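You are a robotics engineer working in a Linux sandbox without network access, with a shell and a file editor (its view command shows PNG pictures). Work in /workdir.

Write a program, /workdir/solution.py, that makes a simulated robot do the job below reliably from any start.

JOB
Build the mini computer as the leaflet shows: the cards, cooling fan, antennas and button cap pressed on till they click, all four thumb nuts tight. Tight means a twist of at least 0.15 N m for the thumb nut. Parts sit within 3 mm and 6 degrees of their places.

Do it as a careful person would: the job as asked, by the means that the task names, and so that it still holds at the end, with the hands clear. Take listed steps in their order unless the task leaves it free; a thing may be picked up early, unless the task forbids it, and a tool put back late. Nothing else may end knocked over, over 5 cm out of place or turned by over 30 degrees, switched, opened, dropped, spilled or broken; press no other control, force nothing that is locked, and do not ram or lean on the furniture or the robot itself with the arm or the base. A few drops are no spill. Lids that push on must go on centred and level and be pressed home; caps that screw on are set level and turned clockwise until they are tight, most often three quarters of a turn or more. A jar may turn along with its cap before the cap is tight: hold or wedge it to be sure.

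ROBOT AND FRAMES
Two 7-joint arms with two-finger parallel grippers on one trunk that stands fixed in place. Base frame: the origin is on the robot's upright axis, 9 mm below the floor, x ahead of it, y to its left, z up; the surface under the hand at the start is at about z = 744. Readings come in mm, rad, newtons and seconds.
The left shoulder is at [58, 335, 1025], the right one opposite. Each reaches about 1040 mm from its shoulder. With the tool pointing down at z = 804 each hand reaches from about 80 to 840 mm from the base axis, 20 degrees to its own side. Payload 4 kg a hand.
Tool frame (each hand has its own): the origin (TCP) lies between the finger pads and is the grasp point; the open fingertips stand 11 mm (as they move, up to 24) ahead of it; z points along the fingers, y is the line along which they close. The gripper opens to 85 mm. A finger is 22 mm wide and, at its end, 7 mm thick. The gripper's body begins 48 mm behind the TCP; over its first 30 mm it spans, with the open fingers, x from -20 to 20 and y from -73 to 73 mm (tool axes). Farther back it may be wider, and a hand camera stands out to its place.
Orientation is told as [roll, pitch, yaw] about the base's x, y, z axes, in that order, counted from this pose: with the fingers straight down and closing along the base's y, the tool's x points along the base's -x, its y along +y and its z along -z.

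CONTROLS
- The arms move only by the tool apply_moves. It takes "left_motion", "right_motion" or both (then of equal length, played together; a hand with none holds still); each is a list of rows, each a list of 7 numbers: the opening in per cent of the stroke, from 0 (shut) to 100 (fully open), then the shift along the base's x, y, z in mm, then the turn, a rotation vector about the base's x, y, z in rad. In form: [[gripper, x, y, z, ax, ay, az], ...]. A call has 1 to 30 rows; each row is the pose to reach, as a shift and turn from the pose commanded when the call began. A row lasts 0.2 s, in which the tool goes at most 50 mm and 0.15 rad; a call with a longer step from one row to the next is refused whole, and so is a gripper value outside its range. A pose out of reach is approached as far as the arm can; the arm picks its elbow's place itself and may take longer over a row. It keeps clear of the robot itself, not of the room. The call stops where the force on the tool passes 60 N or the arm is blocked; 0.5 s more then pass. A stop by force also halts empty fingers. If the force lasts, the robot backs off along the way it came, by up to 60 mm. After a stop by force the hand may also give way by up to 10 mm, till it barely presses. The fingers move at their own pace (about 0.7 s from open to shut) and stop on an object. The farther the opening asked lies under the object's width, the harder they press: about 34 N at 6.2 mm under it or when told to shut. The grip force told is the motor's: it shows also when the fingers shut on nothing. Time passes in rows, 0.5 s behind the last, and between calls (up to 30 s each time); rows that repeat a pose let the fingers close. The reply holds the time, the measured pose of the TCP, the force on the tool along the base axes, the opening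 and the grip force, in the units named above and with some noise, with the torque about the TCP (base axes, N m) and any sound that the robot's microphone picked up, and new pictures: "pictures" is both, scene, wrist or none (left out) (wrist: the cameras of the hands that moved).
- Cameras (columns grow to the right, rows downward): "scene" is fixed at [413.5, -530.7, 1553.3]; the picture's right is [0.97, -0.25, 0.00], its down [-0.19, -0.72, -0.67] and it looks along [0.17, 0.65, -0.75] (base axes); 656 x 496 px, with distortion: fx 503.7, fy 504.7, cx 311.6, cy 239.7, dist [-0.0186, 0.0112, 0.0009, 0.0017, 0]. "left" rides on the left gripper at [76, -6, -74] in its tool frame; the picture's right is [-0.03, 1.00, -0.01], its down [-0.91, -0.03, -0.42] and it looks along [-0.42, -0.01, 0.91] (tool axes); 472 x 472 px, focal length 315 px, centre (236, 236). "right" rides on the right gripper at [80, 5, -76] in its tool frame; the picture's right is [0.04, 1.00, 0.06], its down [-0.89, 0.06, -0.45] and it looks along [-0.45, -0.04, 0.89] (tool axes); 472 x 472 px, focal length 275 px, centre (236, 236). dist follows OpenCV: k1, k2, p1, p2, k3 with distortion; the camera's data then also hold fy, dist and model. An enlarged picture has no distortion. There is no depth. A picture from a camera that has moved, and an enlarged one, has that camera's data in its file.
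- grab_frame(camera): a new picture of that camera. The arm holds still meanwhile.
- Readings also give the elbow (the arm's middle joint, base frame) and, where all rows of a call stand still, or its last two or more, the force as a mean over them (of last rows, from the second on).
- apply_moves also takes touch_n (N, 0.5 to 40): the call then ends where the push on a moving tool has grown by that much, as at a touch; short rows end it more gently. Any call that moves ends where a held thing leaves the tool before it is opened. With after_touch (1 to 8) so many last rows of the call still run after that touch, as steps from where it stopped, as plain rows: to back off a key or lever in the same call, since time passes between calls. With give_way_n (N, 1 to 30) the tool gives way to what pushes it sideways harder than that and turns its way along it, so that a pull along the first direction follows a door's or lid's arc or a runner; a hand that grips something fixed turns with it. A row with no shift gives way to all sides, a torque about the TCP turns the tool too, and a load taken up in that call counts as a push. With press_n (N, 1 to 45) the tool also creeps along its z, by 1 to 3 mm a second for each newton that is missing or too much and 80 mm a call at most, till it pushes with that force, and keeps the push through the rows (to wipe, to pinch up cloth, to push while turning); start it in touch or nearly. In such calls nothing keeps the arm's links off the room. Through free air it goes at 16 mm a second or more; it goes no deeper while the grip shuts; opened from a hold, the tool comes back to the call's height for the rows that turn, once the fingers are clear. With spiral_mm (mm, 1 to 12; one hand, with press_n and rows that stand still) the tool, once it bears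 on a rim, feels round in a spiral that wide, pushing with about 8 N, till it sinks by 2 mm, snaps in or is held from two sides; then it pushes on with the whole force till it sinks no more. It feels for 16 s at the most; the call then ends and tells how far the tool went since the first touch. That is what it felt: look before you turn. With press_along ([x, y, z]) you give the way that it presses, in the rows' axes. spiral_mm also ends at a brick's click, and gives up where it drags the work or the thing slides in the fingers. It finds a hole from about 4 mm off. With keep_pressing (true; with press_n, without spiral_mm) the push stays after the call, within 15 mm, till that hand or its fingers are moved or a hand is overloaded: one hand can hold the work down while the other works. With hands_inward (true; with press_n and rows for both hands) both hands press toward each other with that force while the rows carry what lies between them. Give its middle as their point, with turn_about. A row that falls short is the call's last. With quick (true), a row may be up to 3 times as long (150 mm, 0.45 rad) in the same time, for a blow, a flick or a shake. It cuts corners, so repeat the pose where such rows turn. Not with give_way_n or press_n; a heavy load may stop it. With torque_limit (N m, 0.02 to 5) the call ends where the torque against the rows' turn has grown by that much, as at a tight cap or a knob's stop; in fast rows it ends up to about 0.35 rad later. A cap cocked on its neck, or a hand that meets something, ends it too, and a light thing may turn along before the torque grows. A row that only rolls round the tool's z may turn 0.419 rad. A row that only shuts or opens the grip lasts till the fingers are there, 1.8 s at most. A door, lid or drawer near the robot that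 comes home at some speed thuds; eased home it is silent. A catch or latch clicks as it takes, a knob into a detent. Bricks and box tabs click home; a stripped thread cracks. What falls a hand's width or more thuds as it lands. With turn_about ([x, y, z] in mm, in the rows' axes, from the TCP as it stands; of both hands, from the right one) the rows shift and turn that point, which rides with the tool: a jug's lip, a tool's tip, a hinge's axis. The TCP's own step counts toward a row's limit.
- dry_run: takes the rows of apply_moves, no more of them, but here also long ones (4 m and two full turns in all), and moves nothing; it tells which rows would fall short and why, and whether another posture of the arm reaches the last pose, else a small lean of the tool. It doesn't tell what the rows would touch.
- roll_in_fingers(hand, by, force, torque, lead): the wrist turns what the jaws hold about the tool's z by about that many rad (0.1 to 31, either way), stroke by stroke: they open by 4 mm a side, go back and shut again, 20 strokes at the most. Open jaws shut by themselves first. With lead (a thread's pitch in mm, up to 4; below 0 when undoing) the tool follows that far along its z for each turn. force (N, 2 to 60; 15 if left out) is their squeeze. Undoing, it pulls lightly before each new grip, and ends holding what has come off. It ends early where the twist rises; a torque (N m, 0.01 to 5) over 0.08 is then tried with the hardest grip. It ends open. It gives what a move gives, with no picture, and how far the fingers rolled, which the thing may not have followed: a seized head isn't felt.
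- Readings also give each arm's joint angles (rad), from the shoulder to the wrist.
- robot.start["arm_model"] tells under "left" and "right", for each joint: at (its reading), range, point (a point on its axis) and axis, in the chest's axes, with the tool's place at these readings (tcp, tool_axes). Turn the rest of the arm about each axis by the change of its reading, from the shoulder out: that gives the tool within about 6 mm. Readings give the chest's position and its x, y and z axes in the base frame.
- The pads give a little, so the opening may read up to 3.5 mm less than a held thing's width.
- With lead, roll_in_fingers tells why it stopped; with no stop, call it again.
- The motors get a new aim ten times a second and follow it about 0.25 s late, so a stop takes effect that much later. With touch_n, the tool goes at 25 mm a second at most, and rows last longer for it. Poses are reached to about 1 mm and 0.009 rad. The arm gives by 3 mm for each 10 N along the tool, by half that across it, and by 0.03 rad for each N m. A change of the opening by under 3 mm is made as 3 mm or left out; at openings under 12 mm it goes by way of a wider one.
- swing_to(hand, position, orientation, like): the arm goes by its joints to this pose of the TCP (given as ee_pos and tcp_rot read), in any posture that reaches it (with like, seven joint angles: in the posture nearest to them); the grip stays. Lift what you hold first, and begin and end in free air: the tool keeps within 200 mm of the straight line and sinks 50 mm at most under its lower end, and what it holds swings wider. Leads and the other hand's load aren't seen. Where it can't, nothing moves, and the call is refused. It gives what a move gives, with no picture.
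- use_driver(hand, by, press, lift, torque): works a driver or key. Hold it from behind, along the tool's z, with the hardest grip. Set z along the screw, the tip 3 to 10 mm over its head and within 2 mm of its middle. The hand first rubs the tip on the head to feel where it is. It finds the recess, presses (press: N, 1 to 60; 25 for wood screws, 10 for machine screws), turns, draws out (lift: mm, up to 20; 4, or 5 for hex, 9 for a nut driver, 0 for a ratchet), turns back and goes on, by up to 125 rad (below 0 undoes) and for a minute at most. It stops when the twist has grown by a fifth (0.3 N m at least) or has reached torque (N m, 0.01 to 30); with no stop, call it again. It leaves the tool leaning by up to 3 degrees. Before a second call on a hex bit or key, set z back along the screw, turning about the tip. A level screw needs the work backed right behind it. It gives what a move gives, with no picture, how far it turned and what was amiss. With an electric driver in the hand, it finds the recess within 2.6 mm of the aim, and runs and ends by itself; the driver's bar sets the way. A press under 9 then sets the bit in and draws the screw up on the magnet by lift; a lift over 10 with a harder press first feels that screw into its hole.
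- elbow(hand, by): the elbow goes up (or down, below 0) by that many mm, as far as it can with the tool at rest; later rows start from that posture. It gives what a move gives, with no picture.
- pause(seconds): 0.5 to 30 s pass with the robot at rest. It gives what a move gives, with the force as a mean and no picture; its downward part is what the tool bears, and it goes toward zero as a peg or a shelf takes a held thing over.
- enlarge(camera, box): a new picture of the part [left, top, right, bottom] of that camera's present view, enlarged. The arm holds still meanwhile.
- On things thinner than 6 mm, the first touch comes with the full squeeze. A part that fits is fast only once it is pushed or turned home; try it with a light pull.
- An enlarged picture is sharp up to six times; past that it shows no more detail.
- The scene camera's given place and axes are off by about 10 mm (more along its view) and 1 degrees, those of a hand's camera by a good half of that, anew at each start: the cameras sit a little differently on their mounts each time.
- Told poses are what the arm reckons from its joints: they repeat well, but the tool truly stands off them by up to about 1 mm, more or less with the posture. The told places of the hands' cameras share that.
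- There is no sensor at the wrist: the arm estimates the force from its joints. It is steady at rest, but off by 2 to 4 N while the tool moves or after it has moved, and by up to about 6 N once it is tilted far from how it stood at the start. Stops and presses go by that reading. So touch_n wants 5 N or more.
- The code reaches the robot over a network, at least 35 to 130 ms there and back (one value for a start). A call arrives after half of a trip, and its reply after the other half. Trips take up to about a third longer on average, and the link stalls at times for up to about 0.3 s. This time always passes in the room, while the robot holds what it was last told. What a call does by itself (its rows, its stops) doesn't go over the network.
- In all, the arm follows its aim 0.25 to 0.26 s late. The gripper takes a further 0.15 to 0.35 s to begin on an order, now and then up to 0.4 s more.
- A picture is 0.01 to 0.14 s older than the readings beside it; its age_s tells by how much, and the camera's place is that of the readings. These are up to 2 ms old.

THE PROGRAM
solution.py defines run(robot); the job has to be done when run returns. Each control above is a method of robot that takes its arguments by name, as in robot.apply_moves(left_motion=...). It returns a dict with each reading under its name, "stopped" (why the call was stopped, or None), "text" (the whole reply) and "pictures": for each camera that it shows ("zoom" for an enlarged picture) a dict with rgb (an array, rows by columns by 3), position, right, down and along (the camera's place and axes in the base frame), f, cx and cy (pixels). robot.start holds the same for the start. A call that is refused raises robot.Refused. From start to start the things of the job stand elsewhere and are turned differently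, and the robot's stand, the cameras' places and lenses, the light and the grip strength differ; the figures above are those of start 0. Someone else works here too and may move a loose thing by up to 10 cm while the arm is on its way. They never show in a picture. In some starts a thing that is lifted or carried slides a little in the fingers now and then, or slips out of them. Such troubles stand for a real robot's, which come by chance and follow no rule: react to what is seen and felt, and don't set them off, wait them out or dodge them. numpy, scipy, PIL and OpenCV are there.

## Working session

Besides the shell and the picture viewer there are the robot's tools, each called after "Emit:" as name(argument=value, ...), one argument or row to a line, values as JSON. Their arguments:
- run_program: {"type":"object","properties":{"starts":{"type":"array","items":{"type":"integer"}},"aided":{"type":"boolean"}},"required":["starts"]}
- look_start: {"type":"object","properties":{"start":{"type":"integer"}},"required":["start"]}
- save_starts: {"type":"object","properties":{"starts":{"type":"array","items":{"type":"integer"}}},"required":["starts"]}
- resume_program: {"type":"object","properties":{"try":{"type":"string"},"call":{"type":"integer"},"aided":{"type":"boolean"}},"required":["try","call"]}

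Start 0 reads:
t: 0.0
left_ee_pos: [533.5, 249.7, 1003.7]
left_tcp_rot: [0.0, 0.0, 0.0]
left_force: [0.0, 0.0, 0.0]
left_torque: [0.0, 0.0, 0.0]
left_grip_width: 85.1
left_finger_force: 0.0
left_joint angles: [-0.443, 0.696, -1.145, 1.401, 0.632, 1.438, 2.452]
left_elbow: [296.1, 452.1, 1350.9]
right_ee_pos: [449.8, -94.6, 1104.0]
right_tcp_rot: [0.0, -0.001, 0.0]
right_force: [0.0, 0.0, 0.0]
right_torque: [0.0, 0.0, 0.0]
right_grip_width: 85.1
right_finger_force: 0.1
right_joint angles: [0.305, 0.368, -0.368, 1.244, 0.129, 1.552, 2.489]
right_elbow: [204.1, -291.0, 1418.0]
chest position: [0.0, 0.1, 1024.8]
chest axes: [[1.0, 0.0, 0.0], [0.0, 1.0, 0.0], [0.0, 0.0, 1.0]]
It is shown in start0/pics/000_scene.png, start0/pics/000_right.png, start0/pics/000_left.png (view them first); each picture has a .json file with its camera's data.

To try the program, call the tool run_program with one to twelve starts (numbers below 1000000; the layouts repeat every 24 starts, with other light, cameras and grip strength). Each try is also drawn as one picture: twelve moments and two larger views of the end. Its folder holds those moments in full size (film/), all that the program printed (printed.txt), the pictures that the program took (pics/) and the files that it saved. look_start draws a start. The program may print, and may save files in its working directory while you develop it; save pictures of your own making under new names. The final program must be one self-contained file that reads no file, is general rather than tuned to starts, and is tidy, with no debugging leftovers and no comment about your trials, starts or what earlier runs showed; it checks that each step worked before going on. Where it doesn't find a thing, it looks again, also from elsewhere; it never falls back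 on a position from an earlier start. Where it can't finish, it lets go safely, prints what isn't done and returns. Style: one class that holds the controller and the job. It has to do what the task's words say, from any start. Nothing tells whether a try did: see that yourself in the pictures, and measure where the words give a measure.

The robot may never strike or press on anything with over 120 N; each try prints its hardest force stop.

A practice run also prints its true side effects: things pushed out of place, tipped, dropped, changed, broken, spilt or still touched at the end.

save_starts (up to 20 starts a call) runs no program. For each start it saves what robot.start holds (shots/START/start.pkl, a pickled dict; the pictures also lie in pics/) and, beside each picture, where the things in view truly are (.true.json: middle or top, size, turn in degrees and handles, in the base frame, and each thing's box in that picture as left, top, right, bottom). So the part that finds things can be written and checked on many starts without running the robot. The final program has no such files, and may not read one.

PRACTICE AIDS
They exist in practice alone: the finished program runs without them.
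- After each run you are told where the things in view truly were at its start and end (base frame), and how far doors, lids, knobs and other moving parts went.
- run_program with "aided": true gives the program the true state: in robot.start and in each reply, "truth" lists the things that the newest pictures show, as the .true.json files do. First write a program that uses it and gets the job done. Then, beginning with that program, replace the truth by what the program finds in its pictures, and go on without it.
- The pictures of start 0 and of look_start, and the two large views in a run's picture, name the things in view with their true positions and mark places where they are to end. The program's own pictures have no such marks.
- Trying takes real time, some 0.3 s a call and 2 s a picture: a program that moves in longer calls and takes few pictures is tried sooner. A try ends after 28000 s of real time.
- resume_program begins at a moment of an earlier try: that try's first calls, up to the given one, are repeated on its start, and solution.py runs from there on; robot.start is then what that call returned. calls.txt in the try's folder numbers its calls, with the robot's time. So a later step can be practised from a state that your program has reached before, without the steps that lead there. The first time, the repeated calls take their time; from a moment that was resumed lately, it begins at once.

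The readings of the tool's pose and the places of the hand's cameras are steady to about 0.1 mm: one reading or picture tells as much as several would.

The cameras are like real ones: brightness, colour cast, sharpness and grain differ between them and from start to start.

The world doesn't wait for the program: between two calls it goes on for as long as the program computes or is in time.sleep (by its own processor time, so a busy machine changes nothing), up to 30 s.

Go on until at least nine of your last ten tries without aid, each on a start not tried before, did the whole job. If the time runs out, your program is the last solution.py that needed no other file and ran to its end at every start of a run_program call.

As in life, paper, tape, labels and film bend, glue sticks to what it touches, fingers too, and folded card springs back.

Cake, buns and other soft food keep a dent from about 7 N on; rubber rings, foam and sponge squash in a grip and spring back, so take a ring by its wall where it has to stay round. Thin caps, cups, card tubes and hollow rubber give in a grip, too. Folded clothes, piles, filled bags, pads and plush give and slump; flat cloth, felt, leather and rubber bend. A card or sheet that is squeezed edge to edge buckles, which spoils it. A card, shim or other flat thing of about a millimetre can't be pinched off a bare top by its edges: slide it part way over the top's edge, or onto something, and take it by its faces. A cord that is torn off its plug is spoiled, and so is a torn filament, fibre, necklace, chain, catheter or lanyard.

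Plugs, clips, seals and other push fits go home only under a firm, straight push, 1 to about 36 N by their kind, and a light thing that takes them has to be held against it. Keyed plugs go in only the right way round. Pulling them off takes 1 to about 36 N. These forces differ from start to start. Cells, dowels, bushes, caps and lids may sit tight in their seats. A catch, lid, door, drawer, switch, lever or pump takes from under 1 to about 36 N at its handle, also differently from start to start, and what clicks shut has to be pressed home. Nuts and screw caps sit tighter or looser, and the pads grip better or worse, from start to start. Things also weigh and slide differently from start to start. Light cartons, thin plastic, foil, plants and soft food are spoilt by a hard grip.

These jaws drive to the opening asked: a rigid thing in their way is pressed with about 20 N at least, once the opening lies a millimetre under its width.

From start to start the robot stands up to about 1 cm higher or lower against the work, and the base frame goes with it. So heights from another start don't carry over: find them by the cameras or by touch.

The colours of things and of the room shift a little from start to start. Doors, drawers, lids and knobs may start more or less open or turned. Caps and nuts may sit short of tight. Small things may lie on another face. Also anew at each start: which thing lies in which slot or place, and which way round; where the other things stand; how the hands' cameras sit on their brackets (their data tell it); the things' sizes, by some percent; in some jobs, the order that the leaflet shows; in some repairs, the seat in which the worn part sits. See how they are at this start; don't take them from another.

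```bash
cd /workdir; ls -laR . | head -50; cat start0/pics/*.json; nproc; free -g
```

```text
.:
total 16
drwxr-xr-x  4 agent agent 4096 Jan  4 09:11 .
drwxr-xr-x 22 root  root  4096 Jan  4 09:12 ..
drwxr-xr-x  2 agent agent 4096 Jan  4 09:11 pics
drwxr-xr-x  3 agent agent 4096 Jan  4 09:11 start0

./pics:
total 8
drwxr-xr-x 2 agent agent 4096 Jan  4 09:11 .
drwxr-xr-x 4 agent agent 4096 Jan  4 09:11 ..

./start0:
total 12
drwxr-xr-x 3 agent agent 4096 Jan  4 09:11 .
drwxr-xr-x 4 agent agent 4096 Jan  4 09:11 ..
drwxr-xr-x 2 agent agent 4096 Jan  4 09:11 pics

./start0/pics:
total 1108
drwxr-xr-x 2 agent agent   4096 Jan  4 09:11 .
drwxr-xr-x 3 agent agent   4096 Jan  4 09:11 ..
-rw-r--r-- 1 agent agent    197 Jan  1  1970 000_left.json
-rw-r--r-- 1 agent agent 286941 Jan  1  1970 000_left.png
-rw-r--r-- 1 agent agent    197 Jan  1  1970 000_right.json
-rw-r--r-- 1 agent agent 313193 Jan  1  1970 000_right.png
-rw-r--r-- 1 agent agent    273 Jan  1  1970 000_scene.json
-rw-r--r-- 1 agent agent 507427 Jan  1  1970 000_scene.png
{"position": [457.2, 244.5, 1078.3], "right": [0.0314, 0.9994, 0.0069], "down": [0.9077, -0.0315, 0.4185], "along": [0.4184, -0.0069, -0.9082], "f": 315.0, "cx": 236.0, "cy": 236.0, "age_s": 0.105}{"position": [370.5, -90.0, 1179.3], "right": [-0.0364, 0.9975, -0.0598], "down": [0.8912, 0.0595, 0.4496], "along": [0.452, -0.0369, -0.8913], "f": 274.9, "cx": 236.0, "cy": 236.0, "age_s": 0.112}{"position": [413.5, -530.7, 1553.3], "right": [0.9685, -0.2489, 0.0], "down": [-0.1855, -0.7218, -0.6668], "along": [0.1659, 0.6458, -0.7452], "f": 503.7, "cx": 311.6, "cy": 239.7, "fy": 504.7, "dist": [-0.0186, 0.0112, 0.0009, 0.0017, 0], "model": "radial", "age_s": 0.1}2
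               total        used        free      shared  buff/cache   available
Mem:               3           0           3           0           0           3
Swap:              0           0           0
```

View /workdir/start0/pics/000_scene.png

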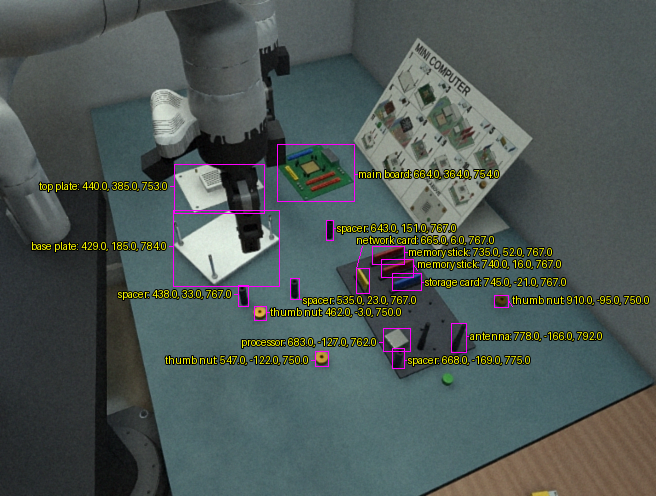

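View /workdir/start0/pics/000_right.png

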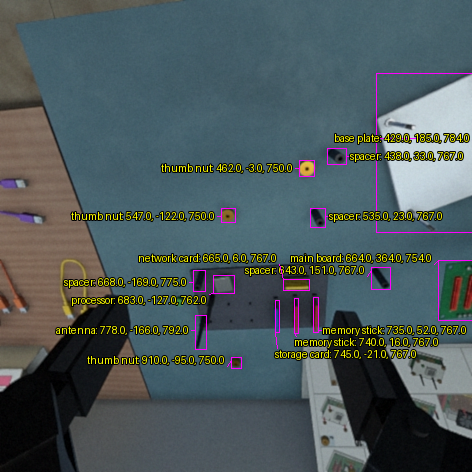

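View /workdir/start0/pics/000_left.png

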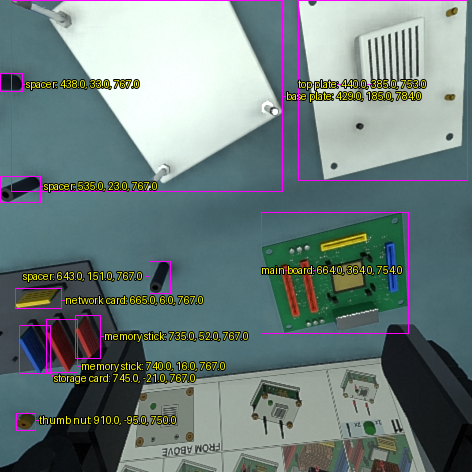

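Emit:
save_starts(
  starts=[0,1,2,3,4,5,6,7,8,9,10,11],
)

```text
shots/0: start.pkl, pics/000_scene.true.json, pics/000_right.true.json, pics/000_left.true.json
shots/1: start.pkl, pics/000_scene.true.json, pics/000_right.true.json, pics/000_left.true.json
shots/2: start.pkl, pics/000_scene.true.json, pics/000_right.true.json, pics/000_left.true.json
shots/3: start.pkl, pics/000_scene.true.json, pics/000_right.true.json, pics/000_left.true.json
shots/4: start.pkl, pics/000_scene.true.json, pics/000_right.true.json, pics/000_left.true.json
shots/5: start.pkl, pics/000_scene.true.json, pics/000_right.true.json, pics/000_left.true.json
shots/6: start.pkl, pics/000_scene.true.json, pics/000_right.true.json, pics/000_left.true.json
shots/7: start.pkl, pics/000_scene.true.json, pics/000_right.true.json, pics/000_left.true.json
shots/8: start.pkl, pics/000_scene.true.json, pics/000_right.true.json, pics/000_left.true.json
shots/9: start.pkl, pics/000_scene.true.json, pics/000_right.true.json, pics/000_left.true.json
shots/10: start.pkl, pics/000_scene.true.json, pics/000_right.true.json, pics/000_left.true.json
shots/11: start.pkl, pics/000_scene.true.json, pics/000_right.true.json, pics/000_left.true.json
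```

```bash
cd /workdir; ls shots/0 shots/0/pics; cat shots/0/pics/000_scene.true.json; echo; python3 -c "
import pickle
s=pickle.load(open('shots/0/start.pkl','rb'))
for k,v in s.items():
    if k=='pictures':
        for c,p in v.items(): print(c,{a:(b if a!='rgb' else b.shape) for a,b in p.items()})
    else: print(k,v)
"; python3 -c "
import sys,cv2,scipy,numpy; print(sys.version,cv2.__version__,scipy.__version__,numpy.__version__)"; pip list 2>/dev/null; which gcc g++ cc
```

```text
shots/0:
pics
start.pkl

shots/0/pics:
000_left.json
000_left.png
000_left.true.json
000_right.json
000_right.png
000_right.true.json
000_scene.json
000_scene.png
000_scene.true.json
{"time_s": 0.0, "things": [{"name": "base plate", "centre": [429.0, 185.0, 784.0], "size": [171.0, 141.0, 81.0], "yaw": -151.0, "tilt": 0, "foot_top_z": [744.0, 824.0], "box": [173, 210, 279, 286]}, {"name": "main board", "centre": [664.0, 364.0, 754.0], "size": [163.0, 133.0, 20.0], "yaw": -76.0, "tilt": 0, "foot_top_z": [744.0, 764.0], "box": [277, 144, 354, 201]}, {"name": "processor", "centre": [683.0, -127.0, 762.0], "size": [34.0, 34.0, 5.0], "yaw": 105.0, "tilt": 0, "foot_top_z": [760.0, 765.0], "box": [383, 328, 410, 351]}, {"name": "top plate", "centre": [440.0, 385.0, 753.0], "size": [171.0, 141.0, 19.0], "yaw": 13.0, "tilt": 0, "foot_top_z": [744.0, 763.0], "box": [174, 164, 264, 213]}, {"name": "spacer", "centre": [668.0, -169.0, 775.0], "size": [14.0, 14.0, 46.0], "yaw": -129.0, "tilt": 0, "foot_top_z": [752.0, 797.0], "box": [392, 348, 404, 368]}, {"name": "spacer", "centre": [535.0, 23.0, 767.0], "size": [14.0, 14.0, 46.0], "yaw": 59.0, "tilt": 0, "foot_top_z": [744.0, 790.0], "box": [290, 278, 299, 299]}, {"name": "spacer", "centre": [643.0, 151.0, 767.0], "size": [14.0, 14.0, 46.0], "yaw":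 85.0, "tilt": 0, "foot_top_z": [744.0, 790.0], "box": [326, 220, 333, 240]}, {"name": "spacer", "centre": [438.0, 33.0, 767.0], "size": [14.0, 14.0, 46.0], "yaw": -153.0, "tilt": 0, "foot_top_z": [744.0, 790.0], "box": [238, 285, 248, 306]}, {"name": "memory stick", "centre": [735.0, 52.0, 767.0], "size": [5.0, 68.0, 31.0], "yaw": -82.0, "tilt": 1, "foot_top_z": [752.0, 783.0], "box": [372, 246, 404, 264]}, {"name": "memory stick", "centre": [740.0, 16.0, 767.0], "size": [5.0, 68.0, 31.0], "yaw": -82.0, "tilt": 1, "foot_top_z": [752.0, 783.0], "box": [381, 259, 413, 277]}, {"name": "storage card", "centre": [745.0, -21.0, 767.0], "size": [5.0, 60.0, 31.0], "yaw": -82.0, "tilt": 1, "foot_top_z": [752.0, 783.0], "box": [392, 273, 421, 290]}, {"name": "network card", "centre": [665.0, 6.0, 767.0], "size": [44.0, 5.0, 31.0], "yaw": 98.0, "tilt": 3, "foot_top_z": [752.0, 783.0], "box": [356, 268, 369, 293]}, {"name": "thumb nut", "centre": [547.0, -122.0, 750.0], "size": [22.0, 22.0, 12.0], "yaw": 27.0, "tilt": 0, "foot_top_z": [744.0, 756.0], "box": [315, 351, 328, 366]}, {"name": "thumb nut", "centre": [462.0, -3.0, 750.0], "size": [22.0, 22.0, 12.0], "yaw": 106.0, "tilt": 0, "foot_top_z": [744.0, 756.0], "box": [254, 306, 266, 320]}, {"name": "thumb nut", "centre": [910.0, -95.0, 750.0], "size": [22.0, 22.0, 12.0], "yaw": -175.0, "tilt": 0, "foot_top_z": [744.0, 756.0], "box": [494, 295, 508, 307]}, {"name": "antenna", "centre": [778.0, -166.0, 792.0], "size": [12.0, 12.0, 80.0], "yaw": -122.0, "tilt": 0, "foot_top_z": [752.0, 831.0], "box": [451, 323, 466, 352]}]}
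stopped None
text t: 0.0
left_ee_pos: [533.5, 249.7, 1003.7]
left_tcp_rot: [0.0, 0.0, 0.0]
left_force: [0.0, 0.0, 0.0]
left_torque: [0.0, 0.0, 0.0]
left_grip_width: 85.1
left_finger_force: 0.0
left_joint angles: [-0.443, 0.696, -1.145, 1.401, 0.632, 1.438, 2.452]
left_elbow: [296.1, 452.1, 1350.9]
right_ee_pos: [449.8, -94.6, 1104.0]
right_tcp_rot: [0.0, -0.001, 0.0]
right_force: [0.0, 0.0, 0.0]
right_torque: [0.0, 0.0, 0.0]
right_grip_width: 85.1
right_finger_force: 0.1
right_joint angles: [0.305, 0.368, -0.368, 1.244, 0.129, 1.552, 2.489]
right_elbow: [204.1, -291.0, 1418.0]
chest position: [0.0, 0.1, 1024.8]
chest axes: [[1.0, 0.0, 0.0], [0.0, 1.0, 0.0], [0.0, 0.0, 1.0]]
t 0.0
left_ee_pos [533.5, 249.7, 1003.7]
left_tcp_rot [0.0, 0.0, 0.0]
left_force [0.0, 0.0, 0.0]
left_torque [0.0, 0.0, 0.0]
left_grip_width 85.1
left_finger_force 0.0
left_joint angles [-0.443, 0.696, -1.145, 1.401, 0.632, 1.438, 2.452]
left_elbow [296.1, 452.1, 1350.9]
right_ee_pos [449.8, -94.6, 1104.0]
right_tcp_rot [0.0, -0.001, 0.0]
right_force [0.0, 0.0, 0.0]
right_torque [0.0, 0.0, 0.0]
right_grip_width 85.1
right_finger_force 0.1
right_joint angles [0.305, 0.368, -0.368, 1.244, 0.129, 1.552, 2.489]
right_elbow [204.1, -291.0, 1418.0]
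chest position [0.0, 0.1, 1024.8]
chest axes [[1.0, 0.0, 0.0], [0.0, 1.0, 0.0], [0.0, 0.0, 1.0]]
scene {'position': array([ 413.5, -530.7, 1553.3]), 'right': array([ 0.9685, -0.2489,  0.    ]), 'down': array([-0.1855, -0.7218, -0.6668]), 'along': array([ 0.1659,  0.6458, -0.7452]), 'f': 503.7, 'cx': 311.6, 'cy': 239.7, 'fy': 504.7, 'dist': array([-0.0186,  0.0112,  0.0009,  0.0017,  0.    ]), 'model': 'radial', 'age_s': 0.1, 'rgb': (496, 656, 3)}
right {'position': array([ 370.5,  -90. , 1179.3]), 'right': array([-0.0364,  0.9975, -0.0598]), 'down': array([0.8912, 0.0595, 0.4496]), 'along': array([ 0.452 , -0.0369, -0.8913]), 'f': 274.9, 'cx': 236.0, 'cy': 236.0, 'age_s': 0.112, 'rgb': (472, 472, 3)}
left {'position': array([ 457.2,  244.5, 1078.3]), 'right': array([0.0314, 0.9994, 0.0069]), 'down': array([ 0.9077, -0.0315,  0.4185]), 'along': array([ 0.4184, -0.0069, -0.9082]), 'f': 315.0, 'cx': 236.0, 'cy': 236.0, 'age_s': 0.105, 'rgb': (472, 472, 3)}
arm_model {'left': {'at': [-0.44384, 0.69726, -1.14511, 1.40167, 0.63111, 1.43763, 2.45201], 'range': [[-3.05433, 3.05433], [-2.19911, 2.19911], [-3.05433, 3.05433], [0.03491, 2.53073], [-3.05433, 3.05433], [-2.04204, 2.04204], [-3.05433, 3.05433]], 'point': [[60.0, 330.0, -128.4], [57.7, 334.9, 0.0], [176.9, 398.6, 161.3], [296.1, 452.3, 326.3], [452.6, 316.6, 302.4], [533.5, 249.7, 288.4], [533.5, 249.6, 121.0]], 'axis': [[0.0, 0.0, -1.0], [-0.4294, 0.9031, 0.0], [0.5799, 0.2757, 0.7667], [0.4533, 0.6728, -0.5847], [0.7649, -0.6304, -0.1323], [0.636, 0.7717, 0.0002], [0.0004, -0.0001, -1.0]], 'slides': [False, False, False, False, False, False, False], 'tcp': [533.5, 249.6, -21.1], 'tool_axes': [[-1.0, -0.0003, -0.0004], [-0.0003, 1.0, -0.0001], [0.0004, -0.0001, -1.0]]}, 'right': {'at': [0.30491, 0.36809, -0.36774, 1.24372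, 0.1295, 1.55195, 2.48971], 'range': [[-3.05433, 3.05433], [-2.19911, 2.19911], [-3.05433, 3.05433], [0.03491, 2.53073], [-3.05433, 3.05433], [-2.04204, 2.04204], [-3.05433, 3.05433]], 'point': [[60.0, -330.0, -128.4], [61.6, -335.1, 0.0], [135.7, -318.5, 196.3], [204.1, -290.7, 393.4], [365.9, -159.2, 390.4], [450.0, -94.8, 388.5], [449.9, -94.5, 221.0]], 'axis': [[0.0, 0.0, 1.0], [-0.3002, 0.9539, 0.0], [-0.3432, -0.108, -0.933], [-0.6, 0.7894, 0.1294], [-0.7945, -0.6069, 0.0183], [-0.607, 0.7947, 0.0003], [-0.0003, -0.0005, 1.0]], 'slides': [False, False, False, False, False, False, False], 'tcp': [449.9, -94.5, 79.0], 'tool_axes': [[-1.0, -0.0004, -0.0003], [-0.0004, 1.0, 0.0005], [0.0003, 0.0005, -1.0]]}}
3.13.15 (main, Aug  5 2026, 12:25:43) [GCC 15.3.0] 4.12.0 1.16.1 2.3.5which: no gcc in (/usr/local/sbin:/usr/local/bin:/usr/sbin:/usr/bin:/sbin:/bin)
which: no g++ in (/usr/local/sbin:/usr/local/bin:/usr/sbin:/usr/bin:/sbin:/bin)
which: no cc in (/usr/local/sbin:/usr/local/bin:/usr/sbin:/usr/bin:/sbin:/bin)
```

Emit:
save_starts(
  starts=[12,13,14,15,16,17,18,19,20,21,22,23],
)

```text
shots/12: start.pkl, pics/000_scene.true.json, pics/000_right.true.json, pics/000_left.true.json
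shots/13: start.pkl, pics/000_scene.true.json, pics/000_right.true.json, pics/000_left.true.json
shots/14: start.pkl, pics/000_scene.true.json, pics/000_right.true.json, pics/000_left.true.json
shots/15: start.pkl, pics/000_scene.true.json, pics/000_right.true.json, pics/000_left.true.json
shots/16: start.pkl, pics/000_scene.true.json, pics/000_right.true.json, pics/000_left.true.json
shots/17: start.pkl, pics/000_scene.true.json, pics/000_right.true.json, pics/000_left.true.json
shots/18: start.pkl, pics/000_scene.true.json, pics/000_right.true.json, pics/000_left.true.json
shots/19: start.pkl, pics/000_scene.true.json, pics/000_right.true.json, pics/000_left.true.json
shots/20: start.pkl, pics/000_scene.true.json, pics/000_right.true.json, pics/000_left.true.json
shots/21: start.pkl, pics/000_scene.true.json, pics/000_right.true.json, pics/000_left.true.json
shots/22: start.pkl, pics/000_scene.true.json, pics/000_right.true.json, pics/000_left.true.json
shots/23: start.pkl, pics/000_scene.true.json, pics/000_right.true.json, pics/000_left.true.json
```

```bash
cd /workdir; mkdir -p dev view; cat > dev/mont.py <<'E'
import sys,cv2,numpy as np
def montage(ims,cols,scale=1.0):
    ims=[cv2.resize(i,None,fx=scale,fy=scale,interpolation=cv2.INTER_AREA if scale<1 else cv2.INTER_CUBIC) for i in ims]
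    h=max(i.shape[0] for i in ims);w=max(i.shape[1] for i in ims)
    rows=(len(ims)+cols-1)//cols
    out=np.zeros((rows*h,cols*w,3),np.uint8)
    for k,i in enumerate(ims):
        if i.ndim==2:i=np.dstack([i]*3)
        out[k//cols*h:k//cols*h+i.shape[0],k%cols*w:k%cols*w+i.shape[1]]=i
    return out
if __name__=='__main__':
    out,cols,scale=sys.argv[1],int(sys.argv[2]),float(sys.argv[3])
    ims=[]
    for f in sys.argv[4:]:
        i=cv2.imread(f); cv2.putText(i,f[-28:],(2,12),0,0.4,(0,255,255),1); ims.append(i)
    cv2.imwrite(out,montage(ims,cols,scale))
E
python3 dev/mont.py view/a.png 3 1 shots/{0,1,2,3,4,5}/pics/000_scene.png
python3 dev/mont.py view/b.png 3 1 shots/{6,7,8,9,10,11}/pics/000_scene.png
python3 - <<'E'
import json,pickle
for s in range(24):
    T={}
    for c in ['scene','left','right']:
        for t in json.load(open(f'shots/{s}/pics/000_{c}.true.json'))['things']:
            T[(t['name'],tuple(t['centre']))]=t
    st=pickle.load(open(f'shots/{s}/start.pkl','rb'))
    print('---',s,st['left_ee_pos'],st['right_ee_pos'],st['pictures']['scene']['position'],st['pictures']['left']['f'],st['pictures']['right']['f'])
    if s<4:
      for k in sorted(T):
        t=T[k];print('  ',t['name'],t['centre'],t['size'],t['yaw'],t['tilt'],t['foot_top_z'],{a:b for a,b in t.items() if a not in('name','centre','size','yaw','tilt','foot_top_z','box')})
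E
```

```text
--- 0 [533.5, 249.7, 1003.7] [449.8, -94.6, 1104.0] [ 413.5 -530.7 1553.3] 315.0 274.9
   antenna [778.0, -166.0, 792.0] [12.0, 12.0, 80.0] -122.0 0 [752.0, 831.0] {}
   base plate [429.0, 185.0, 784.0] [171.0, 141.0, 81.0] -151.0 0 [744.0, 824.0] {}
   main board [664.0, 364.0, 754.0] [163.0, 133.0, 20.0] -76.0 0 [744.0, 764.0] {}
   memory stick [735.0, 52.0, 767.0] [5.0, 68.0, 31.0] -82.0 1 [752.0, 783.0] {}
   memory stick [740.0, 16.0, 767.0] [5.0, 68.0, 31.0] -82.0 1 [752.0, 783.0] {}
   network card [665.0, 6.0, 767.0] [44.0, 5.0, 31.0] 98.0 3 [752.0, 783.0] {}
   processor [683.0, -127.0, 762.0] [34.0, 34.0, 5.0] 105.0 0 [760.0, 765.0] {}
   spacer [438.0, 33.0, 767.0] [14.0, 14.0, 46.0] -153.0 0 [744.0, 790.0] {}
   spacer [535.0, 23.0, 767.0] [14.0, 14.0, 46.0] 59.0 0 [744.0, 790.0] {}
   spacer [643.0, 151.0, 767.0] [14.0, 14.0, 46.0] 85.0 0 [744.0, 790.0] {}
   spacer [668.0, -169.0, 775.0] [14.0, 14.0, 46.0] -129.0 0 [752.0, 797.0] {}
   storage card [745.0, -21.0, 767.0] [5.0, 60.0, 31.0] -82.0 1 [752.0, 783.0] {}
   thumb nut [462.0, -3.0, 750.0] [22.0, 22.0, 12.0] 106.0 0 [744.0, 756.0] {}
   thumb nut [547.0, -122.0, 750.0] [22.0, 22.0, 12.0] 27.0 0 [744.0, 756.0] {}
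   thumb nut [910.0, -95.0, 750.0] [22.0, 22.0, 12.0] -175.0 0 [744.0, 756.0] {}
   top plate [440.0, 385.0, 753.0] [171.0, 141.0, 19.0] 13.0 0 [744.0, 763.0] {}
--- 1 [375.7, 25.1, 1050.6] [443.6, -313.6, 1049.7] [ 329.5 -717.4 1591.8] 308.6 317.4
   base plate [578.0, -164.0, 768.0] [162.0, 134.0, 76.0] 83.0 0 [729.0, 806.0] {}
   cooling fan [788.0, 248.0, 735.0] [47.0, 47.0, 11.0] -102.0 0 [729.0, 741.0] {}
   heat sink [1015.0, 65.0, 742.0] [47.0, 47.0, 24.0] 107.0 0 [729.0, 754.0] {}
   main board [521.0, 57.0, 739.0] [154.0, 126.0, 19.0] -116.0 0 [729.0, 748.0] {}
   memory stick [702.0, -332.0, 752.0] [5.0, 64.0, 29.0] -87.0 1 [737.0, 766.0] {}
   memory stick [704.0, -367.0, 752.0] [5.0, 64.0, 29.0] -87.0 1 [737.0, 766.0] {}
   network card [631.0, -370.0, 752.0] [41.0, 5.0, 29.0] -87.0 1 [737.0, 766.0] {}
   processor [634.0, -494.0, 747.0] [32.0, 32.0, 5.0] 75.0 0 [745.0, 749.0] {}
   spacer [492.0, -542.0, 751.0] [13.0, 13.0, 43.0] 97.0 0 [729.0, 773.0] {}
   spacer [494.0, -353.0, 751.0] [13.0, 13.0, 43.0] -178.0 0 [729.0, 773.0] {}
   spacer [567.0, -538.0, 751.0] [13.0, 13.0, 43.0] 152.0 0 [729.0, 773.0] {}
   spacer [744.0, -252.0, 751.0] [13.0, 13.0, 43.0] 138.0 0 [729.0, 773.0] {}
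   storage card [706.0, -402.0, 752.0] [5.0, 57.0, 29.0] -87.0 1 [737.0, 766.0] {}
   thumb nut [705.0, -237.0, 735.0] [21.0, 21.0, 11.0] -4.0 0 [729.0, 741.0] {}
   thumb nut [794.0, -593.0, 735.0] [21.0, 21.0, 11.0] 11.0 0 [729.0, 741.0] {}
   top plate [746.0, 51.0, 738.0] [162.0, 134.0, 18.0] -71.0 0 [729.0, 747.0] {}
--- 2 [444.3, 118.1, 1086.5] [476.2, -262.7, 1048.3] [ 173.9 -751.2 1436.5] 268.3 280.0
   base plate [543.0, -14.0, 773.0] [164.0, 135.0, 77.0] 90.0 0 [735.0, 812.0] {}
   cooling fan [735.0, -38.0, 741.0] [48.0, 48.0, 11.0] 133.0 0 [735.0, 746.0] {}
   heat sink [686.0, 354.0, 747.0] [48.0, 48.0, 25.0] -44.0 0 [735.0, 760.0] {}
   main board [720.0, 214.0, 744.0] [156.0, 128.0, 19.0] -95.0 0 [735.0, 754.0] {}
   memory stick [745.0, -261.0, 757.0] [5.0, 65.0, 30.0] 71.0 3 [742.0, 772.0] {}
   memory stick [757.0, -227.0, 757.0] [5.0, 65.0, 30.0] -109.0 2 [742.0, 772.0] {}
   network card [676.0, -236.0, 757.0] [42.0, 5.0, 30.0] -109.0 2 [742.0, 772.0] {}
   processor [640.0, -353.0, 752.0] [32.0, 32.0, 5.0] -115.0 0 [750.0, 755.0] {}
   spacer [503.0, -145.0, 757.0] [13.0, 13.0, 44.0] -2.0 0 [735.0, 779.0] {}
   spacer [672.0, -1.0, 757.0] [13.0, 13.0, 44.0] -115.0 0 [735.0, 779.0] {}
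   spacer [734.0, -493.0, 757.0] [13.0, 13.0, 44.0] 166.0 0 [735.0, 779.0] {}
   spacer [840.0, -384.0, 757.0] [13.0, 13.0, 44.0] -69.0 0 [735.0, 779.0] {}
   storage card [734.0, -294.0, 757.0] [5.0, 57.0, 30.0] -109.0 2 [742.0, 772.0] {}
   thumb nut [690.0, -72.0, 741.0] [21.0, 21.0, 11.0] 66.0 0 [735.0, 746.0] {}
   thumb nut [901.0, 265.0, 741.0] [21.0, 21.0, 11.0] 83.0 0 [735.0, 746.0] {}
   top plate [432.0, 225.0, 744.0] [164.0, 135.0, 18.0] 90.0 0 [735.0, 753.0] {}
--- 3 [439.0, 136.9, 1071.3] [465.5, -279.4, 1090.3] [ 377.9 -718.  1443.5] 326.7 259.6
   base plate [686.0, 83.0, 766.0] [161.0, 133.0, 76.0] 86.0 0 [728.0, 804.0] {}
   cooling fan [558.0, -383.0, 734.0] [47.0, 47.0, 11.0] 156.0 0 [728.0, 740.0] {}
   heat sink [780.0, 484.0, 741.0] [47.0, 47.0, 24.0] 53.0 0 [728.0, 753.0] {}
   main board [483.0, 261.0, 738.0] [153.0, 125.0, 19.0] -149.0 0 [728.0, 747.0] {}
   memory stick [709.0, -129.0, 750.0] [5.0, 64.0, 29.0] -76.0 1 [736.0, 765.0] {}
   memory stick [717.0, -163.0, 750.0] [5.0, 64.0, 29.0] -76.0 1 [736.0, 765.0] {}
   network card [647.0, -180.0, 750.0] [41.0, 5.0, 29.0] -76.0 1 [736.0, 765.0] {}
   processor [680.0, -303.0, 746.0] [32.0, 32.0, 5.0] 108.0 0 [743.0, 748.0] {}
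   spacer [410.0, -138.0, 750.0] [13.0, 13.0, 43.0] 100.0 0 [728.0, 771.0] {}
   spacer [546.0, -65.0, 750.0] [13.0, 13.0, 43.0] -107.0 0 [728.0, 771.0] {}
   spacer [676.0, -207.0, 757.0] [13.0, 13.0, 43.0] -66.0 0 [736.0, 779.0] {}
   spacer [872.0, -258.0, 750.0] [13.0, 13.0, 43.0] 121.0 0 [728.0, 771.0] {}
   storage card [725.0, -196.0, 750.0] [5.0, 56.0, 29.0] -76.0 1 [736.0, 765.0] {}
   thumb nut [436.0, -207.0, 734.0] [21.0, 21.0, 11.0] 52.0 0 [728.0, 740.0] {}
   thumb nut [670.0, 322.0, 734.0] [21.0, 21.0, 11.0] -127.0 0 [728.0, 740.0] {}
   top plate [850.0, 297.0, 737.0] [161.0, 133.0, 18.0] 2.0 0 [728.0, 746.0] {}
--- 4 [425.2, 175.0, 1087.4] [439.6, -134.2, 1092.6] [ 103.8 -757.  1209.5] 263.9 280.1
--- 5 [517.8, 166.1, 1043.1] [503.9, -203.2, 1041.1] [-102.1 -867.6 1655.4] 286.7 264.3
--- 6 [471.4, 270.3, 1076.6] [494.6, -225.4, 1007.5] [ 304.2 -890.7 1710.8] 314.0 278.8
--- 7 [425.9, 174.3, 1087.1] [430.8, -161.1, 1082.7] [ 127.3 -557.3 1432. ] 325.6 313.8
--- 8 [494.5, 226.0, 1005.3] [498.5, -217.5, 1058.1] [ 356.6 -687.8 1433. ] 276.3 284.7
--- 9 [506.1, 198.5, 1004.9] [513.8, -178.0, 1038.5] [ 225.3 -997.9 1614.5] 272.0 264.1
--- 10 [454.4, 70.1, 1034.4] [499.6, -361.7, 1085.2] [  91.7 -464.9 1533.2] 306.6 301.7
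--- 11 [434.0, 153.5, 1080.5] [475.9, -261.9, 1063.6] [ 330.9   73.8 1894.3] 271.3 282.1
--- 12 [448.5, 100.7, 1080.2] [457.0, -294.4, 1087.8] [ 204.7 -743.4 1452.8] 297.0 272.7
--- 13 [539.2, 71.7, 1075.1] [520.8, -463.0, 1035.9] [ 195.4 -127.7 2149.1] 298.0 267.2
--- 14 [444.3, 120.0, 1039.9] [477.1, -261.0, 1069.1] [ 406.4   35.4 1853.6] 270.4 279.0
--- 15 [452.6, 79.3, 1057.4] [491.2, -398.0, 1087.3] [-210.8 -791.5 1846.7] 291.1 292.6
--- 16 [430.0, 163.6, 1101.7] [513.4, -178.4, 1004.1] [ -21.6 -946.1 1539. ] 275.6 283.8
--- 17 [517.0, 170.1, 1032.5] [483.7, -249.1, 1057.4] [ 331.6 -973.7 1618.4] 282.4 321.1
--- 18 [522.6, 149.6, 1025.3] [477.4, -259.8, 1060.3] [ 217.1 -994.5 1585.4] 283.6 269.1
--- 19 [505.5, 199.8, 996.7] [490.3, -233.2, 1047.4] [ 330.1 -674.3 1395.2] 300.0 305.7
--- 20 [497.4, 219.4, 1016.1] [432.0, -156.8, 1054.6] [ 291.4 -714.3 1431.3] 323.6 296.9
--- 21 [517.3, 165.3, 1028.8] [413.7, -201.1, 1083.3] [ 283.  -640.1 1686.2] 261.9 301.5
--- 22 [420.0, 186.0, 1088.3] [520.8, -154.4, 1010.4] [  167.8 -1005.8  1532.9] 293.1 261.0
--- 23 [498.5, 216.8, 1019.1] [435.1, -148.6, 1091.9] [ 211.6 -644.9 1470.7] 325.0 281.9
```

View /workdir/view/a.png

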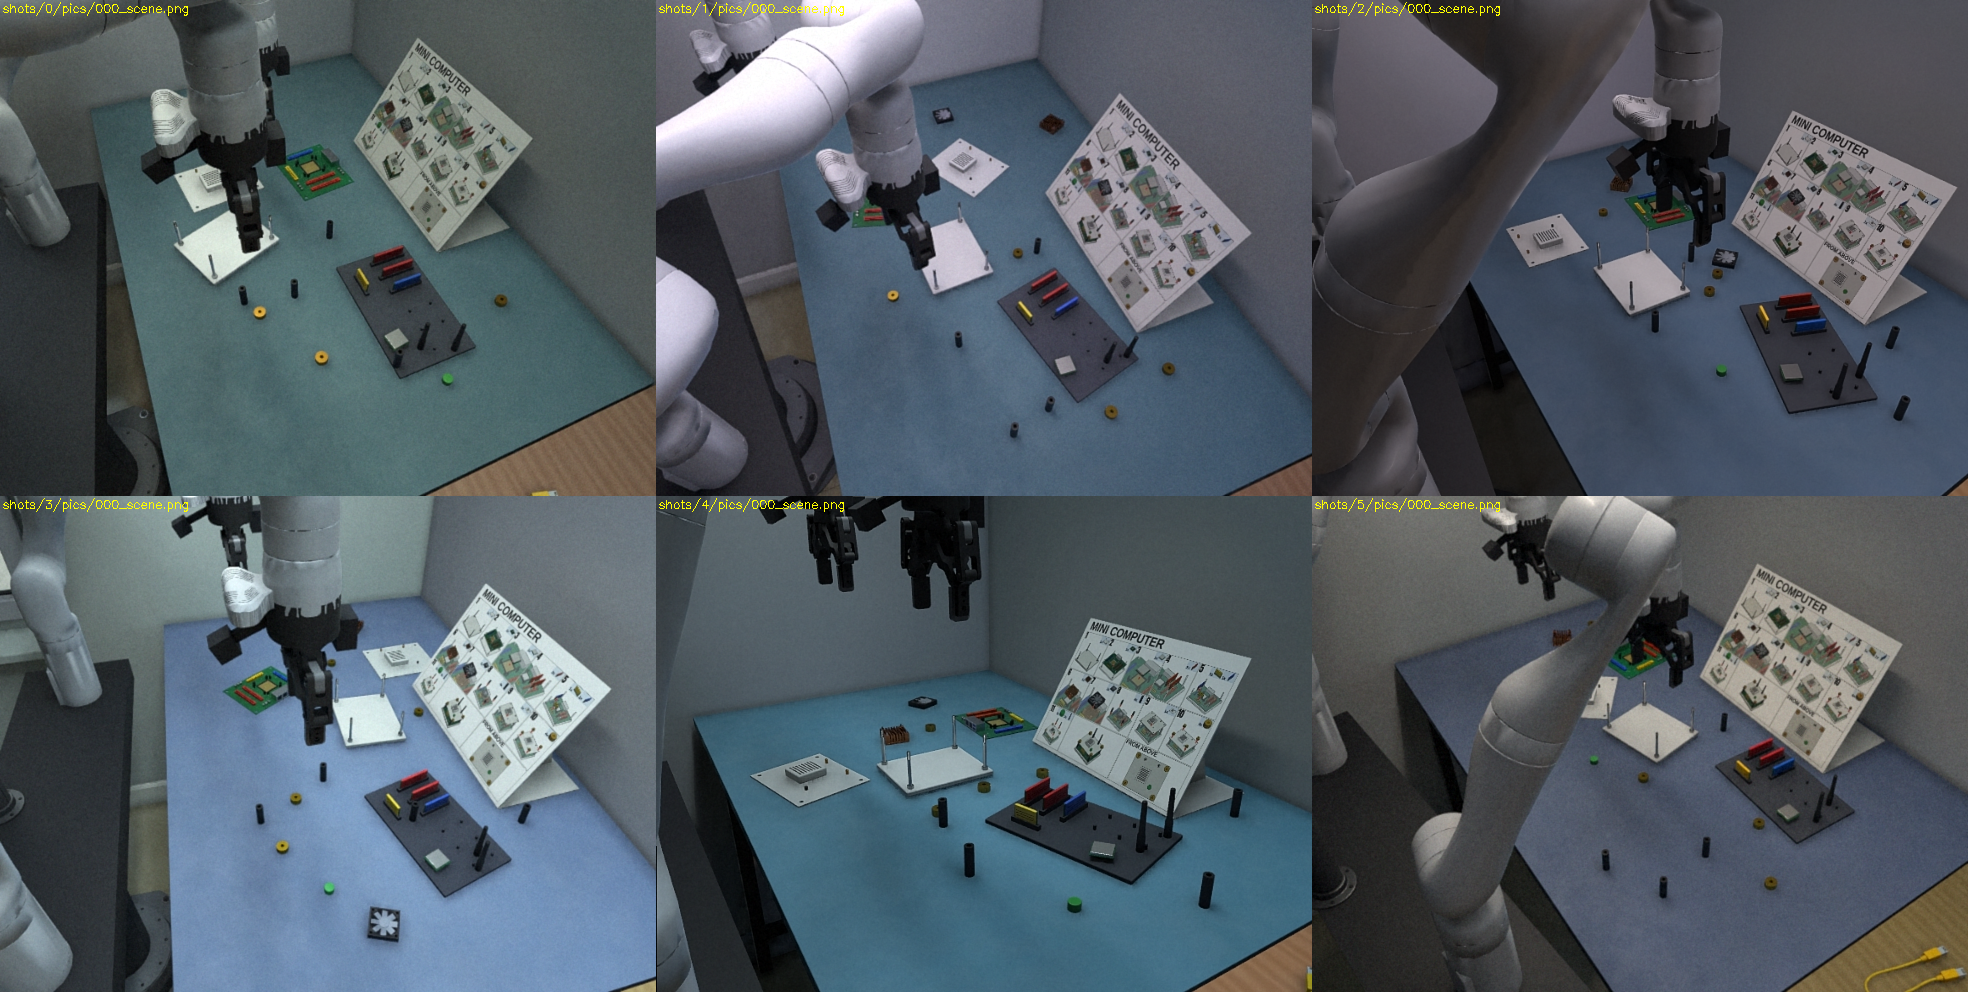

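```bash
cd /workdir; cat > dev/base.py <<'E'
import numpy as np, cv2, pickle, time
from scipy.spatial.transform import Rotation as Rot
DOWN=np.diag([-1.,1.,-1.])
def rz(a): return Rot.from_rotvec([0,0,a]).as_matrix()
def ry(a): return Rot.from_rotvec([0,a,0]).as_matrix()
def rx(a): return Rot.from_rotvec([a,0,0]).as_matrix()
class Base:
    def __init__(s,robot):
        s.r=robot; s.last=robot.start; s.n=0
        s.cmd={h:[np.array(robot.start[h+'_ee_pos'],float),Rot.from_euler('xyz',robot.start[h+'_tcp_rot']).as_matrix()] for h in('left','right')}
        s.g={h:robot.start[h+'_grip_width'] for h in('left','right')}
    def go(s,h,p=None,R=None,g=None,step=45,astep=.14,**kw):
        p0,R0=s.cmd[h]
        p=p0 if p is None else np.array(p,float); R=R0 if R is None else R
        if g is not None: s.g[h]=g
        rv=Rot.from_matrix(R@R0.T).as_rotvec()
        n=max(1,int(np.ceil(max(np.linalg.norm(p-p0)/step,np.linalg.norm(rv)/astep))))
        k=0
        while k<n:
            m=min(30,n-k)
            rows=[[float(min(100,s.g[h]/.85))]+list((p-p0)*i/n)+list(rv*i/n) for i in range(1,m+1)]
            s.last=s.r.apply_moves(**{h+'_motion':rows},**kw); k+=m
            if s.last['stopped']: print('STOP',s.last['stopped']); break
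        s.cmd[h]=[p,R]
        return s.last
    def save(s,name,rep):
        pickle.dump(rep,open(name+'.pkl','wb'))
E
cat dev/base.py > solution.py; cat >> solution.py <<'E'
def run(robot):
    b=Base(robot)
    print([a for a in dir(robot) if not a.startswith('_')])
    r=b.go('left',[640,170,960],ry(-.5))
    print(r['text']); print(r.keys())
    r=robot.grab_frame(camera='left'); print(r['text']); print(r.keys())
    for box in ([60,60,270,270],[200,60,410,270],[60,200,270,410],[200,200,410,410]):
        r=robot.enlarge(camera='left',box=box)
        print(r['text']); print({k:(v if k!='rgb' else v.shape) for k,v in r['pictures']['zoom'].items()})
    b.go('left',[300,500,1100],np.eye(3))
    b.go('right',[200,-500,1000],np.eye(3))
    r=robot.grab_frame(camera='scene')
    print(r.get('truth'))
    for box in ([350,30,540,250],[350,40,460,150],[420,80,530,190],[350,120,460,230],[400,150,510,260]):
        r=robot.enlarge(camera='scene',box=box)
        print({k:(v if k!='rgb' else v.shape) for k,v in r['pictures']['zoom'].items()})
E
```

```text
(no output)
```

Emit:
run_program(
  starts=[0],
  aided=true,
)

```text
start 0: the program ran to its end; ended at 9 s after 14 calls; force stops 0; side effects: none; picture: runs/003_start0/film.png
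truly, at the start (base frame, mm): base plate middle [429.0, 185.0, 784.0], turned -151.0 degrees; main board middle [664.0, 364.0, 754.0], turned -76.0 degrees; processor middle [683.0, -127.0, 762.0], turned 105.0 degrees; top plate middle [440.0, 385.0, 753.0], turned 13.0 degrees; spacer middle [668.0, -169.0, 775.0], turned -129.0 degrees; spacer middle [535.0, 23.0, 767.0], turned 59.0 degrees; spacer middle [643.0, 151.0, 767.0], turned 85.0 degrees; spacer middle [438.0, 33.0, 767.0], turned -153.0 degrees; memory stick middle [735.0, 52.0, 767.0], turned -82.0 degrees; memory stick middle [740.0, 16.0, 767.0], turned -82.0 degrees; storage card middle [745.0, -21.0, 767.0], turned -82.0 degrees; network card middle [665.0, 6.0, 767.0], turned 98.0 degrees; thumb nut middle [547.0, -122.0, 750.0], turned 27.0 degrees; thumb nut middle [462.0, -3.0, 750.0], turned 106.0 degrees; thumb nut middle [910.0, -95.0, 750.0], turned -175.0 degrees; antenna middle [778.0, -166.0, 792.0], turned -122.0 degrees
truly, at the end (base frame, mm): base plate middle [429.0, 185.0, 784.0], turned -151.0 degrees; main board middle [664.0, 364.0, 754.0], turned -76.0 degrees; processor middle [683.0, -127.0, 762.0], turned 105.0 degrees; heat sink middle [591.0, 548.0, 757.0], turned -105.0 degrees; top plate middle [440.0, 385.0, 753.0], turned 13.0 degrees; spacer middle [668.0, -169.0, 775.0], turned -129.0 degrees; spacer middle [535.0, 23.0, 767.0], turned 59.0 degrees; spacer middle [643.0, 151.0, 767.0], turned 85.0 degrees; spacer middle [438.0, 33.0, 767.0], turned -153.0 degrees; memory stick middle [735.0, 52.0, 767.0], turned -82.0 degrees; memory stick middle [740.0, 16.0, 767.0], turned -82.0 degrees; storage card middle [745.0, -21.0, 767.0], turned -82.0 degrees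; network card middle [665.0, 6.0, 767.0], turned 98.0 degrees; cooling fan middle [567.0, 640.0, 750.0], turned -114.0 degrees; thumb nut middle [547.0, -122.0, 750.0], turned 27.0 degrees; thumb nut middle [462.0, -3.0, 750.0], turned 106.0 degrees
, 151.0, 767.0], 'size': [14.0, 14.0, 46.0], 'yaw': 85.0, 'tilt': 0, 'foot_top_z': [744.0, 790.0]}, {'name': 'spacer', 'centre': [438.0, 33.0, 767.0], 'size': [14.0, 14.0, 46.0], 'yaw': -153.0, 'tilt': 0, 'foot_top_z': [744.0, 790.0]}, {'name': 'memory stick', 'centre': [735.0, 52.0, 767.0], 'size': [5.0, 68.0, 31.0], 'yaw': -82.0, 'tilt': 1, 'foot_top_z': [752.0, 783.0]}, {'name': 'memory stick', 'centre': [740.0, 16.0, 767.0], 'size': [5.0, 68.0, 31.0], 'yaw': -82.0, 'tilt': 1, 'foot_top_z': [752.0, 783.0]}, {'name': 'storage card', 'centre': [745.0, -21.0, 767.0], 'size': [5.0, 60.0, 31.0], 'yaw': -82.0, 'tilt': 1, 'foot_top_z': [752.0, 783.0]}, {'name': 'network card', 'centre': [665.0, 6.0, 767.0], 'size': [44.0, 5.0, 31.0], 'yaw': 98.0, 'tilt': 3, 'foot_top_z': [752.0, 783.0]}, {'name': 'cooling fan', 'centre': [567.0, 640.0, 750.0], 'size': [50.0, 50.0, 12.0], 'yaw': -114.0, 'tilt': 0, 'foot_top_z': [744.0, 756.0]}, {'name': 'thumb nut', 'centre': [547.0, -122.0, 750.0], 'size': [22.0, 22.0, 12.0], 'yaw': 27.0, 'tilt': 0, 'foot_top_z': [744.0, 756.0]}, {'name': 'thumb nut', 'centre': [462.0, -3.0, 750.0], 'size': [22.0, 22.0, 12.0], 'yaw': 106.0, 'tilt': 0, 'foot_top_z': [744.0, 756.0]}]
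{'position': array([ 413.5, -530.7, 1553.3]), 'right': array([ 0.9685, -0.2489,  0.    ]), 'down': array([-0.1855, -0.7218, -0.6668]), 'along': array([ 0.1659,  0.6458, -0.7452]), 'f': 1145.0, 'cx': 23.9, 'cy': 478.2, 'age_s': 0.101, 'rgb': (502, 656, 3)}
{'position': array([ 413.5, -530.7, 1553.3]), 'right': array([ 0.9685, -0.2489,  0.    ]), 'down': array([-0.1855, -0.7218, -0.6668]), 'along': array([ 0.1659,  0.6458, -0.7452]), 'f': 2286.4, 'cx': -96.7, 'cy': 908.2, 'age_s': 0.098, 'rgb': (502, 656, 3)}
{'position': array([ 413.5, -530.7, 1553.3]), 'right': array([ 0.9685, -0.2489,  0.    ]), 'down': array([-0.1855, -0.7218, -0.6668]), 'along': array([ 0.1659,  0.6458, -0.7452]), 'f': 2288.2, 'cx': -415.5, 'cy': 727.1, 'age_s': 0.108, 'rgb': (502, 656, 3)}
{'position': array([ 413.5, -530.7, 1553.3]), 'right': array([ 0.9685, -0.2489,  0.    ]), 'down': array([-0.1855, -0.7218, -0.6668]), 'along': array([ 0.1659,  0.6458, -0.7452]), 'f': 2295.4, 'cx': -98.0, 'cy': 545.5, 'age_s': 0.115, 'rgb': (502, 656, 3)}
{'position': array([ 413.5, -530.7, 1553.3]), 'right': array([ 0.9685, -0.2489,  0.    ]), 'down': array([-0.1855, -0.7218, -0.6668]), 'along': array([ 0.1659,  0.6458, -0.7452]), 'f': 2295.4, 'cx': -326.0, 'cy': 409.3, 'age_s': 0.102, 'rgb': (502, 656, 3)}
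```

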